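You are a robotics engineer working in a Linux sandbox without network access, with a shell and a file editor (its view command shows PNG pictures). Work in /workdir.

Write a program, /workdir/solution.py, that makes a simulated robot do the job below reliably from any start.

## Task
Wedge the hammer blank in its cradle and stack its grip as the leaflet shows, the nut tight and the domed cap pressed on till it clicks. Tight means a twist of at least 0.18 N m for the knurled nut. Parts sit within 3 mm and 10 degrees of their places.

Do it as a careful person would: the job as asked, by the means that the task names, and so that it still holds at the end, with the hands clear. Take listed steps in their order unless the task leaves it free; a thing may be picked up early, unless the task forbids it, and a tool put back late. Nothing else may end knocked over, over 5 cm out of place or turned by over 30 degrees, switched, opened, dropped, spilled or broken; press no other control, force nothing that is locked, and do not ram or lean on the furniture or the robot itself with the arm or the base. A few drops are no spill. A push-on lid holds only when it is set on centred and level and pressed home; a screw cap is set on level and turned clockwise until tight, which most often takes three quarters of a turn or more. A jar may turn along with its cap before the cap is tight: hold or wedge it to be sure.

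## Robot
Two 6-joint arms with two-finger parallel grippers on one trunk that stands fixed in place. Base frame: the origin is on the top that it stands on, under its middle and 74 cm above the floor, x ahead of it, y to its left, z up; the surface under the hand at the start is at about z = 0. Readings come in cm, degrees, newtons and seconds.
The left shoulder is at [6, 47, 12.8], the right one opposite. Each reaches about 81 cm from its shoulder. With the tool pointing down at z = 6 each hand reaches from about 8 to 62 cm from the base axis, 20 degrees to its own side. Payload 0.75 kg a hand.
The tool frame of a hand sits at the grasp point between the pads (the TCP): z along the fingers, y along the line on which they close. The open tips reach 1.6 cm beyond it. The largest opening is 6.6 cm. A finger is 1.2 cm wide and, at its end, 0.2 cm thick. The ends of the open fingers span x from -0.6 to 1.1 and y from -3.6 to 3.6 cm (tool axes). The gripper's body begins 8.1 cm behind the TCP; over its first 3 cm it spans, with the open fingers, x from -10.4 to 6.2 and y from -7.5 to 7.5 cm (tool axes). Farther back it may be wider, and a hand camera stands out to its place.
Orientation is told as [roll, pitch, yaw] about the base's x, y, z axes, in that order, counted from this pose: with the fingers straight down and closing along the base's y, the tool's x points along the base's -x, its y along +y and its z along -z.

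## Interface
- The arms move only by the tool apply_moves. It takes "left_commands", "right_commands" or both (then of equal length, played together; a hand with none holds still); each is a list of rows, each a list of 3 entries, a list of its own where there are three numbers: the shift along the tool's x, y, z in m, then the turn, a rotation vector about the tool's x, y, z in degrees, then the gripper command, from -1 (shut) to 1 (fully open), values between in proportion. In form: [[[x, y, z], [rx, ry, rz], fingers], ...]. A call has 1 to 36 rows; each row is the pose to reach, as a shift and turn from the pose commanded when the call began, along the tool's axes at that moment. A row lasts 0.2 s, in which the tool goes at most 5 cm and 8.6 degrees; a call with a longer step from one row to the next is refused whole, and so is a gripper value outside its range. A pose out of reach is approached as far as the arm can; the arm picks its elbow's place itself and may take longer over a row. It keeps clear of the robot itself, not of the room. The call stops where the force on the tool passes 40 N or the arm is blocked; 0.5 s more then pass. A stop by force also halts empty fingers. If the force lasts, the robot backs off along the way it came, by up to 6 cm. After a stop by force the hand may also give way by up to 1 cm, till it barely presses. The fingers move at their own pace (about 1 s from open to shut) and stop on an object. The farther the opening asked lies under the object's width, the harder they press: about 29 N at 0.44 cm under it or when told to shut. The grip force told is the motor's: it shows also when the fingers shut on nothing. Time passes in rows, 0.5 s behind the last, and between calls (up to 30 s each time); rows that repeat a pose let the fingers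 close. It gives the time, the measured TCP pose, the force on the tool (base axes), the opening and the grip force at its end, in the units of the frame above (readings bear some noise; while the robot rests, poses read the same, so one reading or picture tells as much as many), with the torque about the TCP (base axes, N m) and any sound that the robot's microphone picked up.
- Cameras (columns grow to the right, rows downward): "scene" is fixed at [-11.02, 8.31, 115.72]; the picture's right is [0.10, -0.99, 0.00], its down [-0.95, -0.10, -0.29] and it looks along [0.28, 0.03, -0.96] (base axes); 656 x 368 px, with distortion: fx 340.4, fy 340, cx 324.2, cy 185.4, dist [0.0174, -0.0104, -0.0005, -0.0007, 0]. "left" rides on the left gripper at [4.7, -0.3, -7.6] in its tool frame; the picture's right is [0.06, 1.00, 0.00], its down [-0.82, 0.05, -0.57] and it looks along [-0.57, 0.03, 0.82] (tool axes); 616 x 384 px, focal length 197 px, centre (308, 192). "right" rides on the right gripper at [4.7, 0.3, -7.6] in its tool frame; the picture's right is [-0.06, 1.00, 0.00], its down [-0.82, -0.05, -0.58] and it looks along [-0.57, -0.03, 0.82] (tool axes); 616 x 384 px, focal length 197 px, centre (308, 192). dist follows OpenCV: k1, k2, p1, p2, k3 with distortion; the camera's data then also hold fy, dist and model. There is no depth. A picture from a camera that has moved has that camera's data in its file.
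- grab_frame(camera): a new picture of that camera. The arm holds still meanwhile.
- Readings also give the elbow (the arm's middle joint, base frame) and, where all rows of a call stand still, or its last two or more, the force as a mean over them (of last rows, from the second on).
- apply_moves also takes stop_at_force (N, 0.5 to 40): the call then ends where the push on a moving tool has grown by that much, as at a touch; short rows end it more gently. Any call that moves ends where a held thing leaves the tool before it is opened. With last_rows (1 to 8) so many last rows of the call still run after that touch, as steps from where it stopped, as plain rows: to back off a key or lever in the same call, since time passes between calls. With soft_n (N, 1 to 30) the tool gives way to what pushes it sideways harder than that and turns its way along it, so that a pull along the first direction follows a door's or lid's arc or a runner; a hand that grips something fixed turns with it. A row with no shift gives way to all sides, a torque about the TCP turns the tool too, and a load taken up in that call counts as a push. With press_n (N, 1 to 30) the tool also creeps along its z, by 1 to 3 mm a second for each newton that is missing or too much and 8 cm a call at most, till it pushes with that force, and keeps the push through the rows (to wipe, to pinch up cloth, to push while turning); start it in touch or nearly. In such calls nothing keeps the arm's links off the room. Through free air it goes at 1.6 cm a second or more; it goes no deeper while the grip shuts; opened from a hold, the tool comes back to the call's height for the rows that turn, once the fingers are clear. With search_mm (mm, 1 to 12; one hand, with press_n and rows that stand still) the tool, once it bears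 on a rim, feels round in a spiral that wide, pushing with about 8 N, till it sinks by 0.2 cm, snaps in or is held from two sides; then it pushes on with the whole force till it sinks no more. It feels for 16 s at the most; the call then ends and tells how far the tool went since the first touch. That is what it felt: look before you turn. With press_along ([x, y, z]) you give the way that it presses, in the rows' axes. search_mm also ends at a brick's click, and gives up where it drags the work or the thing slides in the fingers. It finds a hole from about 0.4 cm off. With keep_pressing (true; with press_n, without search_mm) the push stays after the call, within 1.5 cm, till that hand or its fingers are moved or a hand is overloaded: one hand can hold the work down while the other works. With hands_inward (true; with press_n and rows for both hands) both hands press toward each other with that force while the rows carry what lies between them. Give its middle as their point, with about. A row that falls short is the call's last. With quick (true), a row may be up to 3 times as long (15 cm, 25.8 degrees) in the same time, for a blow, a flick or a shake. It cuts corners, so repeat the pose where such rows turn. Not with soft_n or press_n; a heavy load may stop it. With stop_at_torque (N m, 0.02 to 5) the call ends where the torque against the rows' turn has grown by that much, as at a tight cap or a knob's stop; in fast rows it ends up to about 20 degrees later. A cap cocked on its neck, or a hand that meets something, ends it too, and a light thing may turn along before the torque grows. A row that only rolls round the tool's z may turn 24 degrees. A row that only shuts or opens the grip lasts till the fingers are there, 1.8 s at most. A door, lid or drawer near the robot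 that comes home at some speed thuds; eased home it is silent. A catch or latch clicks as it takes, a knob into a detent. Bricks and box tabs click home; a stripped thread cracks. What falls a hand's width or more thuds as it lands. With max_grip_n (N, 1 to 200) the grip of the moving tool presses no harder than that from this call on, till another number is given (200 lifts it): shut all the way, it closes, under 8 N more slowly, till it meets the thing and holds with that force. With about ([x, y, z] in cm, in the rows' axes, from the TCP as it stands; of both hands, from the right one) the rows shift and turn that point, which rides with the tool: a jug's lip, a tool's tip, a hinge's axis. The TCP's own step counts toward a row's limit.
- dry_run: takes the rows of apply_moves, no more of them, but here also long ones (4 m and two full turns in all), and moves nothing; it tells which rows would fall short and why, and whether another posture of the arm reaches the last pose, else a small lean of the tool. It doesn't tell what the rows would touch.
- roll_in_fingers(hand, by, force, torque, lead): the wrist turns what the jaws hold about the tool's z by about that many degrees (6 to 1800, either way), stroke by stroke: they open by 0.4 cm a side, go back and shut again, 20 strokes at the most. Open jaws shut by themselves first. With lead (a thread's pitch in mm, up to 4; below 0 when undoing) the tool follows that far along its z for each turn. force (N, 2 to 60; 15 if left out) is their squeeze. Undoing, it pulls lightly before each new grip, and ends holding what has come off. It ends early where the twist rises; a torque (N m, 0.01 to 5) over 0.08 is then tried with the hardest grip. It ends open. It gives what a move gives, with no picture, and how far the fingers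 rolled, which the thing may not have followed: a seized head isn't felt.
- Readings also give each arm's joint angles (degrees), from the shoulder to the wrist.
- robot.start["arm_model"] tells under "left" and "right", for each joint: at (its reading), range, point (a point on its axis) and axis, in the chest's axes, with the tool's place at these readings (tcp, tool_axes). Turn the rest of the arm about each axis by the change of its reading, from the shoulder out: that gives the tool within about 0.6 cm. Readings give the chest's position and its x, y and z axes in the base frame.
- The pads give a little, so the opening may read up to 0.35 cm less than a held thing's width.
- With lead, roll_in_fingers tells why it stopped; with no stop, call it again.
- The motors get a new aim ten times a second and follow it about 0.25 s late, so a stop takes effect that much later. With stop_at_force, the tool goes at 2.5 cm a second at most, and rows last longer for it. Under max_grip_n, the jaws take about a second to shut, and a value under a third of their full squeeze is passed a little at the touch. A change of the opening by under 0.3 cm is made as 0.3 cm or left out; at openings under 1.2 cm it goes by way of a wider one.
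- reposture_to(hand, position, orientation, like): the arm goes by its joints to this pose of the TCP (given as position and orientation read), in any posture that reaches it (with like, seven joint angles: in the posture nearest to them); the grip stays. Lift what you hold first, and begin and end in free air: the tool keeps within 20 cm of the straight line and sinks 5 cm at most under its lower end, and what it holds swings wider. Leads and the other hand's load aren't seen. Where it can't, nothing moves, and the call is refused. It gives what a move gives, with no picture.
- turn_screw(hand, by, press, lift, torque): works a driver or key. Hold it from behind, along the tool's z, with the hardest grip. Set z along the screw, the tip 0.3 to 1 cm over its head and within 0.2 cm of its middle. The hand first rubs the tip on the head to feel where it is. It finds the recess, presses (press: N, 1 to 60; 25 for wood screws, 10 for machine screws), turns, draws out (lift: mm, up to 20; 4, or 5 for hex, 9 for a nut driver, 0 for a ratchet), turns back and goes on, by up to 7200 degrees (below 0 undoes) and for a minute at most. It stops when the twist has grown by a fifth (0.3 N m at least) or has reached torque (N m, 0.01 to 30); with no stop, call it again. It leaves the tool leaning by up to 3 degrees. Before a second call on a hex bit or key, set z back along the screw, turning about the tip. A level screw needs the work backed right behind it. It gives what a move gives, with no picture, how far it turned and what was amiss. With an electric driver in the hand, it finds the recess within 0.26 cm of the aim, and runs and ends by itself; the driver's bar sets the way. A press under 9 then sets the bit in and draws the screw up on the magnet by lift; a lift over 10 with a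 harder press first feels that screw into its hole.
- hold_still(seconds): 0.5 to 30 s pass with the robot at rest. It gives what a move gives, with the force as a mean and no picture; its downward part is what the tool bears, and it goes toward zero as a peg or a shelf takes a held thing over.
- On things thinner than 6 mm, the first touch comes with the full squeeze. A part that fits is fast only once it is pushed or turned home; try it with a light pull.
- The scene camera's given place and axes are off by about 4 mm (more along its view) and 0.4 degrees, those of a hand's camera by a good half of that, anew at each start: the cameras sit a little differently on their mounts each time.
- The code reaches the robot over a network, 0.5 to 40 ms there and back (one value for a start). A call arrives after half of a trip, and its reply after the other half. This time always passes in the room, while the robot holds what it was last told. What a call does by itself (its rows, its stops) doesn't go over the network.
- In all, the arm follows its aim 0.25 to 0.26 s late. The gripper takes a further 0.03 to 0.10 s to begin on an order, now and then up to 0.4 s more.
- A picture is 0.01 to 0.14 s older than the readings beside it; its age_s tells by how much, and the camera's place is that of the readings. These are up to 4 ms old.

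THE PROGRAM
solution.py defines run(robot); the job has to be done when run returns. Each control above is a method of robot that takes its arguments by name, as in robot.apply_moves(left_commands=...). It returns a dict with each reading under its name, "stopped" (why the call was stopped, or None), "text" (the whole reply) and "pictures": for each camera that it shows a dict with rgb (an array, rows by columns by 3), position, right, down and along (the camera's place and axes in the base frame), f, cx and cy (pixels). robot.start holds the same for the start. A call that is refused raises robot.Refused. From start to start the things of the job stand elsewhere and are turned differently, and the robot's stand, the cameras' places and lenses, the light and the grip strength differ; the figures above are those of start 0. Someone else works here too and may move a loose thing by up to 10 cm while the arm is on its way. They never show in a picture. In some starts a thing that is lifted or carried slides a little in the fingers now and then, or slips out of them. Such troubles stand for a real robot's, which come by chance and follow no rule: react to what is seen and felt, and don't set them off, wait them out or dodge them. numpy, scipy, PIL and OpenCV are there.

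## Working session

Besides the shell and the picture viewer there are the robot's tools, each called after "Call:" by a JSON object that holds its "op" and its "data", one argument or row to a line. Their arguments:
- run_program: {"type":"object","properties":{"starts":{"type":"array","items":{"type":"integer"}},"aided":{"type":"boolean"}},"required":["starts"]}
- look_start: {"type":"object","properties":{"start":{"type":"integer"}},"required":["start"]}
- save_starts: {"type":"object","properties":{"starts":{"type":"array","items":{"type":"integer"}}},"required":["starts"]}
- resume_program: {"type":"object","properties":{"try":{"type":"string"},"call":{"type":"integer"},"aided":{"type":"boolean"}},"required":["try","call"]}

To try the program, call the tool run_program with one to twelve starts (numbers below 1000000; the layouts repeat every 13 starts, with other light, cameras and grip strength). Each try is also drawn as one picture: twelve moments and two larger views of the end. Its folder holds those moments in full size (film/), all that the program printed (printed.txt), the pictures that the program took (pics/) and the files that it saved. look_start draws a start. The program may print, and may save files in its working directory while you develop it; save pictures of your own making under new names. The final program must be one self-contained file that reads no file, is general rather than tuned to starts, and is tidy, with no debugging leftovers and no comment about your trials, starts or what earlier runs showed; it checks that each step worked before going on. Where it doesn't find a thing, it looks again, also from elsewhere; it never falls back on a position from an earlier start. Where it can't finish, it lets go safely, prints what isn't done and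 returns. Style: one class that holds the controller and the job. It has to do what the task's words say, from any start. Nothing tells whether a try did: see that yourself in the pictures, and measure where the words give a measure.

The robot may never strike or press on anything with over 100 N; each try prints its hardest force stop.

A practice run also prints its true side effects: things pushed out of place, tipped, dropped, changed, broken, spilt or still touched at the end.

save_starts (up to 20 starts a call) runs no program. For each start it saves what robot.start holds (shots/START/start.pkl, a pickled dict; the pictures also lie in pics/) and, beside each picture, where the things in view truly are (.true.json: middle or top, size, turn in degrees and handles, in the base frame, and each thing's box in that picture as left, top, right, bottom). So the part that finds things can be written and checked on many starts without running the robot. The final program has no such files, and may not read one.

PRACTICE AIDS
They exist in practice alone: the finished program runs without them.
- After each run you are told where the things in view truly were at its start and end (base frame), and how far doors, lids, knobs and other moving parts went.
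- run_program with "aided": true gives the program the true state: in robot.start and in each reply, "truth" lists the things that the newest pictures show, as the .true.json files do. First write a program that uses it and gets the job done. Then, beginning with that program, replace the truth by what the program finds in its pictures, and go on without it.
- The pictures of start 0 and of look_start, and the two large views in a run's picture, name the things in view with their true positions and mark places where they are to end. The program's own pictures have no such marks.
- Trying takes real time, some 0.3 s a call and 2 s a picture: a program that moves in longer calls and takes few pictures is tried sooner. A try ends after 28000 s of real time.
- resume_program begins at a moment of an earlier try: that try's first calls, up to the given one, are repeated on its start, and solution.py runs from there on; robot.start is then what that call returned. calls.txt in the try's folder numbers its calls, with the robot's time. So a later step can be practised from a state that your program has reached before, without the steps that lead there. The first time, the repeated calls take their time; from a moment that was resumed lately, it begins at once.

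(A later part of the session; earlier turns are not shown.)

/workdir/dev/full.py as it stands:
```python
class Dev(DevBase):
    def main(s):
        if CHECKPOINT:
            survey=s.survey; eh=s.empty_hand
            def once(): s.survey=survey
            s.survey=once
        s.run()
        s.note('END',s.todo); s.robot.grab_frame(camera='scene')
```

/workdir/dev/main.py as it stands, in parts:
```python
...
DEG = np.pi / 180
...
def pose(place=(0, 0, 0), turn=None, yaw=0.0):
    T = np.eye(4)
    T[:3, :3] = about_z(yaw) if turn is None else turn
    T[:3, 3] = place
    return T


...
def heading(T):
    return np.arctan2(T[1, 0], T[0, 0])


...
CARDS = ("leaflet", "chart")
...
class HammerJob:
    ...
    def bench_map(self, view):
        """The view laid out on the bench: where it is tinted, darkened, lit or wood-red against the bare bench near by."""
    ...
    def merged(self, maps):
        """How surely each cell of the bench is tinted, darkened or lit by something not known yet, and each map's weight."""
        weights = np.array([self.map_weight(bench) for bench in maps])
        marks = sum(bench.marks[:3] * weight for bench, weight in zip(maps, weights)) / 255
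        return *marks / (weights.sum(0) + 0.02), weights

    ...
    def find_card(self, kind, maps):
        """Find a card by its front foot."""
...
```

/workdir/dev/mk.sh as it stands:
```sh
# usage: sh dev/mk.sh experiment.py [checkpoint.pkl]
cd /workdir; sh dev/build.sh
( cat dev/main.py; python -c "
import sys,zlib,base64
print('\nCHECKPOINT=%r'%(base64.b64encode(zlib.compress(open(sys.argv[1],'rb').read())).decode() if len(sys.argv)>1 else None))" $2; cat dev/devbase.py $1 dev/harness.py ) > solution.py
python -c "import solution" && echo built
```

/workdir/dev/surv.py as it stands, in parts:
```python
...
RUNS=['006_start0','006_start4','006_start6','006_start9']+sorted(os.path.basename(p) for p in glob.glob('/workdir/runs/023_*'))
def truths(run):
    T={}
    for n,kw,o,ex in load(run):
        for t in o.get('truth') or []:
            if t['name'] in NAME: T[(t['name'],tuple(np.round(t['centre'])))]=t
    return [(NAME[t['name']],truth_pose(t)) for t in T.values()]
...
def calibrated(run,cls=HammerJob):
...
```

```bash
cd /workdir && cat dev/src/h_job.py dev/devbase.py dev/harness.py
```

```text
    # ------------------------------------------------------------ fitting the parts

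    def check_pair(self, thing, base):
        """Look how a held thing and its counterpart stand to each other."""
        self.loosen(base, doubt(0.04, 0.04, 0.02, 0.1, 0.1, 0.3) if base.kind == "blank" else lying(0.05, 0.1))
        self.loosen(thing, doubt(0.1, 0.03, 0.1, 0.5, 1.5, 1))
        if not self.check(thing.holder, thing, base)[1]:
            raise Setback(f"the {thing.kind} or the {base.kind} is not as expected")

    def enter(self, thing, base, mouth, depth, slack, rub):
        """Lower a held thing so far past the mouth of its counterpart, rubbing it round lightly where it bears on the rim."""
        hand = thing.holder

        def tool_at(*place):
            return self.carrying(thing, base.pose @ mouth @ pose(place))

        def reached():
            return offset(base.pose @ mouth, self.where(thing))[:3]

        for _ in range(8):
            self.slide(hand, tool_at(0, 0, 0.4))
            self.check_pair(thing, base)
            self.settle(hand, tool_at(0, 0, 0.3), (*slack, 0.2), thing.pose[:3, 3], tries=3)
            self.note("ready", reached())
            self.slide(hand, tool_at(0, 0, -0.55), stride=0.3, free=False)
            x, y, z = reached()
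            self.note("down", reached())
            if z > -0.33:
                shares = np.linspace(0, 1, 22)
                angles = np.arctan2(-y, -x) + 4 * np.pi * shares
                circle = np.c_[np.cos(angles), np.sin(angles)] * rub * np.minimum(1, 4 * np.minimum(shares + 0.1, 1 - shares))[:, None]
                self.drive(hand, [self.posture(hand, tool_at(a - 0.7 * x, b, -0.5 - 0.15 * share))
                                  for (a, b), share in zip(circle, shares)], False)
                self.note("rubbed", reached())
            if reached()[2] < -0.2:
                self.slide(hand, tool_at(0, 0, -depth), stride=0.3, free=False)
                self.note("deep", reached())
                if reached()[2] < 0.35 - depth:
                    return
        raise Setback(f"the {thing.kind} does not go onto the {base.kind}")

    def lower(self, thing, T):
        """Lower a held thing toward a pose, and tell how far above it it stays."""
        self.slide(thing.holder, self.carrying(thing, T), stride=0.7, free=False)
        self.note("lowered", self.where(thing)[2, 3] - T[2, 3])
        return self.where(thing)[2, 3] - T[2, 3]

    def fit_blank(self, blank, berth):
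        """One corner of the head dips into the pocket and slides against its walls; then the blank is set upright."""
        hand, cradle = blank.holder, self.the("cradle")
        turn = pose(yaw=heading(inverse(cradle.pose) @ berth))
        end = np.sign(turn[0, 0])
        corner = np.array([4.25 * end, -1.3, 0])

        def tool_at(x, y, z, roll, pitch):
            lean = nudge(doubt(x * end, y, RIM_Z + z, roll, pitch * end, 0))
            return self.carrying(blank, cradle.pose @ pose(corner) @ lean @ pose(-corner) @ turn)

        self.travel(hand, tool_at(-0.25, 0.25, 1.3, 8, 3.5))
        for _ in range(5):
            self.check_pair(blank, cradle)
            self.settle(hand, tool_at(-0.25, 0.25, 0.3, 8, 3.5), 0.15, apply(blank.pose @ inverse(turn), corner), tries=4)
            self.slide(hand, tool_at(-0.25, 0.25, -0.28, 8, 3.5), tool_at(0.2, -0.2, -0.3, 8, 3.5),
                       tool_at(0.22, -0.25, -0.55, 4, 3), tool_at(0.25, -0.22, -1.2, 1, 2), stride=0.25, free=False)
            self.check_pair(blank, cradle)
            self.note("blank in", offset(cradle.pose @ turn, self.where(blank)) * [1, 1, 1, 57, 57, 57])
            if self.where(blank)[2, 3] < RIM_Z - 0.5:
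                break
            self.slide(hand, tool_at(0, 0, 0.3, 1, 1), tool_at(-0.25, 0.25, 1.3, 8, 3.5), stride=0.5)
        else:
            raise Setback("the head does not go into the pocket")
        seat = self.seat("blank") @ turn
        if self.lower(blank, raised(seat, -0.3)) > 1:
            raise Setback("the head sticks in the pocket")
        self.let_go(blank, seat, doubt(0.07, 0.07, 0.02, 0.1, 0.1, 0.4))
        self.slide(hand, raised(self.tool(hand), 6.5), stride=1.5)

    def fit_wedge(self, wedge, berth):
        """Push the wedge down its notch to the floor."""
        hand, cradle = wedge.holder, self.the("cradle")
        mouth = pose((0, NOTCH_Y, RIM_Z), yaw=heading(inverse(cradle.pose) @ berth))
        self.travel(hand, self.carrying(wedge, raised(cradle.pose @ mouth, 1.5)))
        self.enter(wedge, cradle, mouth, 0.65, (0.1, 0.1), (0.25, 0.25))
        seat = raised(cradle.pose @ mouth, FLOOR_Z - RIM_Z)
        if self.lower(wedge, raised(seat, -1.2)) > 1.5:
            raise Setback("the wedge sticks in its notch")
        self.slide(hand, self.tool(hand), free=False)
        self.let_go(wedge, seat, doubt(0.07, 0.07, 0.1, 1, 1, 1))
        self.slide(hand, self.tool(hand) @ pose((0, 0, -3.5)))

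    def over_stud(self, thing, berth, slack, rub):
        """Slip a held thing over the tip of the stud, and tell its seat on the stack."""
        hand, blank = thing.holder, self.the("blank")
        turn = pose(yaw=heading(inverse(blank.pose) @ berth))
        mouth = raised(turn, STUD_Z)
        self.travel(hand, self.carrying(thing, raised(blank.pose @ mouth @ pose(PEEK), 1.5)))
        self.check_pair(thing, blank)
        lowest = raised(blank.pose @ turn, max(stack_height(self.stack), DROP_Z) + 0.3)
        if self.room(hand, self.posture(hand, self.carrying(thing, lowest)), self.opening(hand))[0] < -0.3:
            raise Setback(f"the {thing.kind} has slid too far in the fingers")
        self.enter(thing, blank, mouth, 0.75 if thing.kind == "cap" else 1, slack, rub)
        return self.seat(thing.kind) @ turn

    def fit_ring(self, ring, berth):
        hand = ring.holder
        seat = self.over_stud(ring, berth, (0.2, 0.08), (0.1, 0.42))
        goal = raised(seat, max(0.1, DROP_Z - stack_height(self.stack)))
        left = self.lower(ring, goal)
        for extra in (0.5, 1.1):
            if left > 0.25:
                left = self.lower(ring, raised(goal, -extra)) - extra
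        if left > np.clip(TANG_Z + FLOOR_Z - goal[2, 3] - 0.5, 0.4, 1.5):
            raise Setback(f"the {ring.kind} sticks on the tang")
        self.let_go(ring, seat, doubt(0.07, 0.05, 0.1, 1, 1, 3))
        self.slide(hand, raised(self.tool(hand), STUD_Z + FLOOR_Z + 1.8 - self.tool(hand)[2, 3]), stride=2)

    def fit_nut(self, nut, berth):
        """Set the nut on its thread and start it."""
        hand = nut.holder
        seat = self.over_stud(nut, berth, (0.08, 0.08), (0.28, 0.38))
        if self.lower(nut, raised(seat, THREAD - 0.35)) > 0.9:
            raise Setback("the nut sticks on the stud")
        self.roll(hand, min(self.joints(hand)[5] / DEG + 120, STROKE), stop_at_torque=0.12)
        self.let_go(nut, raised(seat, THREAD), doubt(0.04, 0.04, 0.1, 0.5, 0.5, 1))

    def fit_cap(self, cap, berth):
        """Set the cap on the stud and push, a little harder each time, till it clicks."""
        hand = cap.holder
        seat = self.over_stud(cap, berth, (0.07, 0.07), (0.28, 0.38))
        for depth in (0.6, 1.3, 1.8, 2.3):
            self.lower(cap, raised(seat, -depth))
            if self.clicked:
                break
        self.slide(hand, self.tool(hand), free=False)
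        self.let_go(cap, raised(seat, 0.2), doubt(0.05, 0.05, 0.15, 1, 1, 1))
        self.slide(hand, raised(self.tool(hand), 3))

    # ------------------------------------------------------------ making the parts fast

    def come_over(self, thing):
        """Bring a hand over a placed thing, unless one is there already, and tell which."""
        hand = min(HANDS, key=lambda hand: np.linalg.norm(self.tool(hand)[:3, 3] - thing.pose[:3, 3]))
        if np.linalg.norm(self.tool(hand)[:2, 3] - thing.pose[:2, 3]) < 8:
            return hand
        ways = self.ways_to_fit(thing)
        if not ways:
            raise Setback(f"no hand reaches the {thing.kind}")
        way = ways[0]
        T = way.berth @ way.grasp.pose
        self.make_way(way.hand)
        self.jaws[way.hand] = way.grasp.release
        self.travel(way.hand, raised(T, 3.5 if thing.kind == "wedge" else STUD_Z + FLOOR_Z + 3 - T[2, 3]))
        return way.hand

    def grip_nut(self, hand, nut, angle):
        """Turn the open hand back to an angle, take the nut about its axis and tell how far it still has to run."""
        self.roll(hand, angle)
        self.loosen(self.the("blank"), doubt(0.04, 0.04, 0.02, 0.1, 0.1, 0.3))
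        self.loosen(nut, doubt(0.04, 0.04, 0.1, 0.1, 0.1, 1))
        if not self.check(hand, nut)[1]:
            raise Setback("the nut is not on the stud")
        seat = self.seat("nut")
        height = np.clip(nut.pose[2, 3] - seat[2, 3], 0, THREAD)
        self.settle(hand, aim((*nut.pose[:2, 3], seat[2, 3] + height + 1.72), heading(self.tool(hand)) / DEG + 180),
                    (0.1, 0.12, 0.12), tries=3)
        self.set_jaws(hand, 0)
        if abs(self.opening(hand) - 2.55) > 0.25:
            raise Setback("the fingers did not close on the nut")
        return height

    def tighten(self, hand, nut):
        """Run the nut down in long strokes; then tighten it in short ones, so that it cannot roll out of the pads."""
        for _ in range(16):
            height = self.grip_nut(hand, nut, -STROKE)
            free = self.roll(hand, STROKE, stop_at_torque=0.1)
            self.note("stroke", height, free, self.reply[hand + "_moment"][2], self.joints(hand)[5] / DEG, self.true("nut"))
            nut.pose = raised(nut.pose, -PITCH * STROKE / 180 * free)
            self.set_jaws(hand, 3.5)
            if not free and height < 0.3:
                break
        else:
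            raise Setback("the nut does not run down")
        stops = 0
        for twist in (0.23, 0.23, 0.23, 0.23, 0.21, 0.21, 0.2, 0.2):
            self.grip_nut(hand, nut, -20)
            stops += not self.roll(hand, 20, 8, stop_at_torque=twist)
            self.note("twist", twist, stops, self.joints(hand)[5] / DEG, self.true("nut"))
            self.set_jaws(hand, 3.5)
            if stops == 2:
                break
        self.slide(hand, raised(self.tool(hand), 3.5))
        if not stops:
            raise Setback("the nut does not get tight")

    def press(self, hand, cap):
        """Press the cap home with the shut fingertips."""
        def tips_at(height):
            return aim(raised(cap.pose, SHAPES["cap"].size[2] + 1.6 + height)[:3, 3], heading(self.tool(hand)) / DEG + 180)

        self.slide(hand, tips_at(1.5))
        self.confirm(hand, cap)
        self.set_jaws(hand, 0)
        self.settle(hand, tips_at(0.4), (0.1, 0.08, 0.2))
        for depth in (1.5, 2.3, 3):
            self.slide(hand, tips_at(-depth), stride=0.5, free=False)
            if self.clicked:
                break
        self.slide(hand, tips_at(0), tips_at(1.5), free=False)
        self.set_jaws(hand, 3.5)
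        if not self.clicked:
            raise Setback("the cap does not click")

    def confirm(self, hand, thing):
        """See that a placed thing sits where it belongs."""
        found = self.check(hand, thing)[1]
        miss = offset(self.seat(thing.kind), thing.pose)[:3]
        self.note("confirm", thing.kind, found, miss, self.true(thing.kind))
        if not found or np.linalg.norm(miss) > 0.6:
            raise Setback(f"the {thing.kind} is not in its place")

    # ------------------------------------------------------------ the whole job

    def bring(self, thing):
        """Carry a part to its place, by way of the bench where no one grasp suits both ends."""
        for _ in range(4):
            trip = self.plan_trip(thing)
            self.note("trip", thing.kind, trip.hand, trip.last, trip.strain)
            try:
                self.take(thing, trip)
                if trip.last:
                    return getattr(self, "fit_ring" if thing.kind in GRIP else "fit_" + thing.kind)(thing, trip.end)
                self.set_down(thing, trip.end)
            except Setback:
                self.tried += [(trip.hand, self.posture(trip.hand, T @ trip.grasp.pose)) for T in (trip.start, trip.end)]
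                raise
        raise Setback(f"the {thing.kind} gets no nearer to its place")

    def step(self):
        """Fit the next part, make it fast and see that it sits."""
        kind, base = self.todo[0], self.the("blank")
        thing = max((thing for thing in self.things if thing.kind == kind), default=None,
                    key=lambda thing: (thing.placed, -np.linalg.norm(thing.pose[:3, 3] - self.seat(kind)[:3, 3])))
        if thing is None:
            raise Setback(f"the {kind} was not found")
        if not thing.placed:
            self.bring(thing)
        hand = self.come_over(thing)
        if kind == "nut":
            self.tighten(hand, thing)
        elif kind == "cap" and not self.clicked:
            self.press(hand, thing)
        self.confirm(hand, thing)
        if kind in RINGS:
            self.stack += (kind,)
            base.model = blank(self.stack)
            self.forget(thing)
        self.todo.pop(0)
        self.tried = []

    def run(self):
        setbacks, surveyed = 0, False
        while self.todo and setbacks < PATIENCE:
            try:
                if not surveyed:
                    for hand in HANDS:
                        self.empty_hand(hand)
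                    self.survey()
                self.step()
                setbacks, surveyed = 0, True
            except Setback as setback:
                print(f"Setback: {setback}.")
                self.note("SETBACK", setback)
                setbacks, surveyed = setbacks + 1, False
        self.retire()
        print("Not done: fitting " + ", ".join(self.todo) + "." if self.todo else "The hammer is done.")

    def retire(self):
        """Let go and take both hands clear."""
        for hand in HANDS:
            try:
                self.empty_hand(hand)
                self.withdraw(hand)
                self.travel(hand, HOME[hand])
            except Setback as setback:
                print(f"The {hand} hand stays where it is: {setback}.")

    def note(self, *what):
        pass

    def note_found(self):
        pass


import pickle, base64, zlib, copy
np.set_printoptions(precision=2,suppress=True,linewidth=200)
NAME={'forged hammer blank':'blank','oak wedge':'wedge','brass guard':'guard','horn spacer':'horn','fiber spacer':'fiber','leather washer':'leather','bone ring':'bone','steel pommel':'pommel','knurled nut':'nut','domed cap':'cap','leaflet':'leaflet','grip chart':'chart'}
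def truth_pose(t):
    k=NAME[t['name']]; c=np.array(t['centre'],float); y=t['yaw']*DEG
    if k in CARDS: return pose((c[0],c[1],0),yaw=y+np.pi/2)@pose((-9.65,0,0))
    return pose((c[0],c[1],0),yaw=y)
class DevBase(HammerJob):
    base_call=0
    def ncall(s): return len(s.robot.log)-1+s.base_call
    def note(s,*w):
        with open('notes.txt','a') as f: print(s.ncall(),'%.0fs'%s.reply['time'],*[('%.2f'%x if isinstance(x,float) else x) for x in w],file=f)
    def note_fit(s,v,t,f):
        s.note('  fit',t.kind,*(('none',) if f is None else (float(f.match),f.count,'%.0f'%f.surprise,f.moved[:3],f.moved[3:]/DEG)))
    def state(s):
        return dict(errors=copy.deepcopy(s.errors),things=[(t.kind,t.pose.copy(),t.holder,t.placed) for t in s.things],stack=s.stack,command=dict(s.command),lead=copy.deepcopy(s.lead),mount=s.mount)
    def checkpoint(s,name):
        d={k:v for k,v in s.__dict__.items() if k not in('robot','reply','views','close_views')}; d['close_views']=[]; d['things']=[dict(t.__dict__,model=None) for t in s.things]; d['base_call']=s.ncall()
        pickle.dump(d,open(f'cp_{name}_{s.ncall()}.pkl','wb')); s.note('CHECKPOINT',name)
    def restore(s,blob):
        s.__dict__.update(pickle.loads(zlib.decompress(base64.b64decode(blob)))); D=s.things; s.things=[]
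        for d in D:
            t=Thing(d['kind'],d['pose']); t.__dict__.update(d,model=blank(s.stack) if t.kind=='blank' else t.model); s.things.append(t)
    def __init__(s,robot):
        if CHECKPOINT: s.robot=robot; s.reply=robot.start; s.restore(CHECKPOINT)
        else: super().__init__(robot)
    def truths(s):
        T={}
        for n,kw,o,ex in s.robot.log:
            for t in o.get('truth') or []: T[(t['name'],tuple(np.round(t['centre'])))]=t
        return list(T.values())
    def note_found(s):
        s.note('FOUND',' '.join('%s%s(%.1f,%.1f)'%(t.kind,'*'*int(t.placed),*t.pose[:2,3]) for t in s.things), 'MISSING', len(s.todo)-sum(t.kind in s.todo for t in s.things))
    def step(s):
        s.checkpoint('%02d%s'%(15-len(s.todo),s.todo[0])); super().step()
    def true(s,kind):
        o=next(o for n,kw,o,ex in s.robot.log[::-1] if n=='grab_frame')
        return [(t['centre'],t.get('yaw'),t['size']) for t in o.get('truth') or [] if NAME.get(t['name'])==kind]
    def extra(s):
        return [l for l in s.reply['text'].split('\n') if not l.startswith(('left_','right_','chest','time','truth','left joints','right joints'))]


# ---- development harness (not part of the final program) ----
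import pickle as _pk, traceback as _tb, time as _tm
class _Rec:
    def __init__(s, robot):
        s._r = robot; s.start = robot.start; s.Refused = robot.Refused; s.log = [('start', {}, s._pack(robot.start), {})]; s.job = None
    def _pack(s, o):
        d = dict(o)
        d['pictures'] = {c: dict(p, rgb=cv2.imencode('.png', p['rgb'])[1]) for c, p in o.get('pictures', {}).items()}
        return d
    def __getattr__(s, name):
        def call(**kw):
            extra = s.job.state() if s.job is not None and hasattr(s.job, 'state') else {}
            try:
                o = getattr(s._r, name)(**kw)
            except s.Refused as e:
                s.log.append((name, kw, {'refused': str(e)}, extra)); print('REFUSED', name, e); raise
            s.log.append((name, kw, s._pack(o), extra))
            return o
        return call
def run(robot):
    rec = _Rec(robot); t = _tm.time()
    try:
        rec.job = Dev(rec); rec.job.main()
    except Exception:
        open('notes.txt','a').write('CRASH '+_tb.format_exc()); print('CRASH',_tb.format_exc().split('\n')[-2])
    finally:
        print('calls', len(rec.log) - 1, 'real', round(_tm.time() - t), 'cpu', round(_tm.process_time()))
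        _pk.dump(rec.log, open('log.pkl', 'wb'))
```

```bash
cd /workdir && (python tmp/t34.py 0 1 2 3 > tmp/o1.txt 2>&1 &) ; python - <<'E' > tmp/o2.txt 2>&1
import sys,resource
sys.argv=['x','4','5','6']
exec(open('tmp/t34.py').read())
print('peak MB',resource.getrusage(resource.RUSAGE_SELF).ru_maxrss/1024)
E
sleep 45; cat tmp/o1.txt tmp/o2.txt
```

```text
006_start0 5.0 12.5 [('le', 0.94, array([], dtype=float64)), ('ch', 0.95, array([], dtype=float64)), ('bl', 0.78, array([0.32, 0.78]))]
    gua 0.27 6.2/-1.1po | hor 0.27 6.0/0.7fi
    junk 42,-37 0.11 3.1ca | 41,-40 0.10 3.3ca | 10,37 0.09 3.1ho | 16,-43 0.09 3.1ca | 10,-37 0.08 3.0ca
006_start4 3.5 13.0 [('le', 0.96, array([], dtype=float64)), ('ch', 0.94, array([], dtype=float64)), ('bl', 0.62, array([0.3 , 0.62]))]
    bon 0.26 6.3/-0.2po
    junk -2,-37 0.19 3.1ca | 27,30 0.19 3.8ca
006_start6 3.5 12.2 [('le', 0.96, array([], dtype=float64)), ('ch', 0.94, array([], dtype=float64)), ('bl', 0.79, array([0.31, 0.79]))]
    nut 0.33 5.9/2.5
    junk 42,-47 0.10 3.3ca | 16,-9 0.07 3.4ho
006_start9 2.8 13.1 [('le', 0.91, array([], dtype=float64)), ('ch', 0.85, array([], dtype=float64)), ('bl', 0.62, array([0.34, 0.62]))]
   BAD leaflet [41.95 19.87] [24.89  1.  ]
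   BAD chart [ 41.26 -15.01] [45.72  3.  ]
    bon 0.28 6.1/-0.2po
    junk 
023_start14 3.1 11.8 [('le', 0.94, array([], dtype=float64)), ('ch', 0.94, array([], dtype=float64)), ('bl', 0.81, array([0.31, 0.81]))]
    gua 0.25 7.1/-0.4po
    junk 41,-50 0.10 3.5ca | 5,6 0.10 3.2ca | 16,-9 0.08 3.7ca
023_start15 3.2 12.4 [('le', 0.94, array([], dtype=float64)), ('ch', 0.93, array([], dtype=float64)), ('bl', 0.76, array([0.33, 0.76]))]
    lea 0.32 5.7/1.2 | nut 0.32 5.7/1.4 | hor 0.24 5.0/0.3bo
    junk 10,36 0.15 3.1ca
023_start16 2.8 10.8 [('le', 0.95, array([], dtype=float64)), ('ch', 0.94, array([], dtype=float64)), ('bl', 0.7, array([0.31, 0.7 ]))]
    
    junk 41,-50 0.11 3.0ca | 42,-46 0.08 3.3ca
peak MB 306.921875
```

```bash
cd /workdir && cat dev/surv.py | head -60; python - <<'E'
import sys;sys.path.insert(0,'dev')
from surv import *
class J(HammerJob):
    def note(s,*w): print(w)
run=RUNS[3]; j,V=calibrated(run,J); B=[j.bench_map(v) for v in V]
t,d,l,w=j.merged(B)
cv2.imwrite('tmp/a.png',(np.clip(t[::-1,::-1],0,1)*255).astype(np.uint8))
for kind in CARDS: j.find_card(kind,B)
for t in j.things: print(t.kind,t.pose[:3,3],heading(t.pose)/DEG)
print([(k,T[:3,3],heading(T)/DEG) for k,T in truths(run) if k in CARDS])
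E
```

```text
import sys;sys.path.insert(0,'/workdir/dev')
from viz import *
import glob,os,time
RUNS=['006_start0','006_start4','006_start6','006_start9']+sorted(os.path.basename(p) for p in glob.glob('/workdir/runs/023_*'))
def truths(run):
    T={}
    for n,kw,o,ex in load(run):
        for t in o.get('truth') or []:
            if t['name'] in NAME: T[(t['name'],tuple(np.round(t['centre'])))]=t
    return [(NAME[t['name']],truth_pose(t)) for t in T.values()]
def truth_pose(t):
    k=NAME[t['name']]; c=np.array(t['centre'],float); y=t['yaw']*DEG
    if k in CARDS: return pose((c[0],c[1],0),yaw=y+np.pi/2)@pose((-9.65,0,0))
    return pose((c[0],c[1],0),yaw=y)
def calibrated(run,cls=HammerJob):
    R=Replay(run); j=cls(R); V=[]; done=set(); S=[d for d in R.shots if d['cam']!='scene']
    home=[d for d in S if abs(d['rd'][d['cam']+'_position'][1])>33 and d['rd'][d['cam']+'_position'][0]>24]
    S=[d for d in S if not any(d is e for e in home)]
    for d in S:
        v=R.view(j,d); V.append(v)
        if v.hand not in done:
            if j.find_cradle(v): done.add(v.hand)
        else: j.observe(v,j.the('cradle'))
    for d in home: V.append(R.view(j,d)); j.observe(V[-1],j.the('cradle'))
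    return j,V
('large', 'leaflet', 0.9055254459381104, [])
('large', 'chart', 0.8474733829498291, [])
cradle [18.52  7.65  0.  ] -90.57491162892299
leaflet [41.17 -5.33  0.  ] 0.0
chart [41.17 30.38  0.  ] 0.0
[('leaflet', array([41.95, 19.87,  0.  ]), np.float64(-1.0000000000000013)), ('chart', array([ 41.26, -15.01,   0.  ]), np.float64(3.000000000000004))]
```

View /workdir/tmp/a.png

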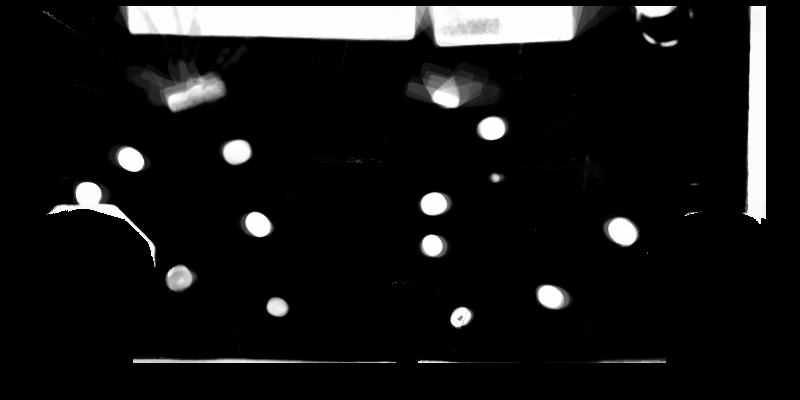

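```bash
cd /workdir && sh dev/mk.sh dev/full.py && cat tmp/n.sh
```

```text
built
# n.sh run from to : filtered notes
awk -v a=$2 -v b=$3 '$1>=a && $1<=b' runs/$1/notes.txt | grep -v -e '  fit' -e ' spot ' -e FOUND -e large -e ' seat ' ${4:--e settle} | cut -c1-${W:-170}
```

Call:
{"op": "run_program", "data": {
  "starts": [41,47],
  "aided": true
}}

```text
start 41: the program ran to its end; ended at 1040 s after 573 calls; force stops 0; side effects: none; picture: runs/030_start41/film.png
truly, at the start (base frame, cm): forged hammer blank middle [25.9, 16.5, 9.4], turned -80.0 degrees; oak wedge middle [33.9, -8.0, 2.3], turned -89.0 degrees; brass guard middle [8.8, -33.3, 0.4], turned -145.0 degrees; horn spacer middle [0.2, 10.4, 0.5], turned -102.0 degrees; fiber spacer middle [20.0, -19.2, 0.4], turned -107.0 degrees; leather washer middle [26.2, 30.7, 0.6], turned -67.0 degrees; leather washer middle [2.6, -17.8, 0.6], turned -37.0 degrees; bone ring middle [10.1, 30.4, 0.6], turned -87.0 degrees; leather washer middle [8.8, -20.0, 0.6], turned -69.0 degrees; leather washer middle [17.4, 19.6, 0.6], turned -81.0 degrees; fiber spacer middle [20.1, 28.8, 0.4], turned -70.0 degrees; horn spacer middle [21.3, -25.5, 0.5], turned -44.0 degrees; steel pommel middle [2.0, 28.8, 0.5], turned -100.0 degrees; knurled nut middle [11.6, -9.1, 0.6], turned -59.0 degrees; domed cap middle [14.9, -14.4, 0.8], turned -84.0 degrees; leaflet middle [45.2, 18.5, 13.3], turned -88.0 degrees
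truly, at the end (base frame, cm): forged hammer blank middle [18.0, 3.0, 10.2], turned -90.0 degrees; oak wedge middle [20.2, 3.1, 3.1], turned 90.0 degrees; brass guard middle [18.0, 3.1, 6.7], turned -91.0 degrees; horn spacer middle [18.0, 3.1, 7.6], turned -87.0 degrees; fiber spacer middle [18.0, 3.1, 8.5], turned -87.0 degrees; leather washer middle [18.0, 3.0, 13.9], turned -90.0 degrees; leather washer middle [18.0, 3.0, 12.8], turned -90.0 degrees; bone ring middle [18.0, 3.0, 11.7], turned 90.0 degrees; leather washer middle [18.0, 3.1, 9.4], turned -90.0 degrees; steel pommel middle [18.0, 3.1, 16.7], turned 90.0 degrees; knurled nut middle [18.0, 3.0, 17.8], turned -162.0 degrees; domed cap middle [18.0, 3.0, 19.5], turned -82.0 degrees; grip chart middle [40.6, -23.3, 13.3], turned -100.0 degrees; leaflet middle [45.2, 18.5, 13.3], turned -88.0 degrees; mug middle [49.0, -44.5, 4.8], turned -99.0 degrees; masking tape middle [49.0, 50.5, 1.3], turned -81.0 degrees
Setback: the fiber is not where it was.
Setback: the left arm was stopped in row 8 (left hand): the held thing left the tool; the commanded pose is now the measured one.
The hammer is done.
calls 573 real 1770 cpu 78

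start 47: the program ran to its end; ended at 727 s after 425 calls; force stops 0; side effects: none; picture: runs/030_start47/film.png
truly, at the start (base frame, cm): forged hammer blank middle [25.5, 27.1, 9.4], turned -64.0 degrees; oak wedge middle [19.1, -13.4, 2.3], turned -57.0 degrees; brass guard middle [0.4, -34.7, 0.4], turned -140.0 degrees; horn spacer middle [3.1, 9.6, 0.5], turned -92.0 degrees; fiber spacer middle [6.6, -12.3, 0.4], turned -94.0 degrees; leather washer middle [-2.2, 33.1, 0.6], turned -116.0 degrees; leather washer middle [9.7, -18.9, 0.6], turned -78.0 degrees; bone ring middle [-4.5, 23.6, 0.6], turned -79.0 degrees; leather washer middle [17.8, -25.1, 0.6], turned -82.0 degrees; leather washer middle [10.0, 16.0, 0.6], turned -80.0 degrees; fiber spacer middle [14.4, 33.2, 0.4], turned -83.0 degrees; horn spacer middle [-3.3, -11.7, 0.5], turned -71.0 degrees; steel pommel middle [9.5, 28.9, 0.5], turned -93.0 degrees; knurled nut middle [13.2, -13.3, 0.6], turned -77.0 degrees; domed cap middle [23.9, -21.9, 0.8], turned -102.0 degrees; mug middle [44.0, -44.5, 4.8], turned -99.0 degrees
truly, at the end (base frame, cm): forged hammer blank middle [13.0, 3.0, 10.2], turned -90.0 degrees; oak wedge middle [15.1, 3.0, 3.1], turned -90.0 degrees; brass guard middle [0.4, -34.7, 0.4], turned -140.0 degrees; horn spacer middle [3.1, 9.6, 0.5], turned -92.0 degrees; fiber spacer middle [6.6, -12.3, 0.4], turned -94.0 degrees; leather washer middle [-2.2, 33.1, 0.6], turned -116.0 degrees; leather washer middle [9.7, -18.9, 0.6], turned -78.0 degrees; bone ring middle [-4.5, 23.6, 0.6], turned -79.0 degrees; leather washer middle [17.8, -25.1, 0.6], turned -82.0 degrees; leather washer middle [10.0, 16.0, 0.6], turned -80.0 degrees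; fiber spacer middle [14.4, 33.2, 0.4], turned -83.0 degrees; horn spacer middle [-3.3, -11.7, 0.5], turned -71.0 degrees; steel pommel middle [9.5, 28.9, 0.5], turned -93.0 degrees; knurled nut middle [13.2, -13.3, 0.6], turned -77.0 degrees; domed cap middle [23.9, -21.9, 0.8], turned -102.0 degrees; grip chart middle [39.2, -24.1, 13.3], turned -88.0 degrees
Setback: no grasp brings the guard to its place.
Setback: the right arm does not reach its aim.
Setback: no grasp brings the guard to its place.
Setback: no grasp brings the guard to its place.
Setback: no grasp brings the guard to its place.
Setback: no grasp brings the guard to its place.
Setback: no grasp brings the guard to its place.
Not done: fitting guard, horn, fiber, leather, leather, bone, leather, leather, fiber, horn, pommel, nut, cap.
calls 425 real 1218 cpu 275
```

```bash
cd /workdir && sh tmp/n.sh 030_start47 60 200 | head -60
```

```text
60 122s width wedge 3.49 3.60
68 133s ready [ 0.1  -0.01  0.37]
69 135s down [-0.07 -0.04 -0.09]
70 140s rubbed [-0.02 -0.01 -0.2 ]
74 144s ready [-0.04  0.03  0.42]
75 146s down [ 0.02 -0.06 -0.61]
76 147s deep [-0.04 -0.01 -0.56]
77 150s lowered 1.35
81 154s confirm wedge True [-0.03 -0.03  0.11] [([15.1, 3.0, 3.1], -90.0, [3.6, 1.6, 4.6])]
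81 154s CHECKPOINT 02guard
111 154s SETBACK no grasp brings the guard to its place
138 227s CHECKPOINT 02guard
148 227s trip guard right False 2.33
150 251s recognise guard 6.04 [-3.12  6.04 -4.08 -3.96 -2.18 -1.36  0.38  1.21 -4.32]
151 252s SETBACK the right arm does not reach its aim
178 310s CHECKPOINT 02guard
```

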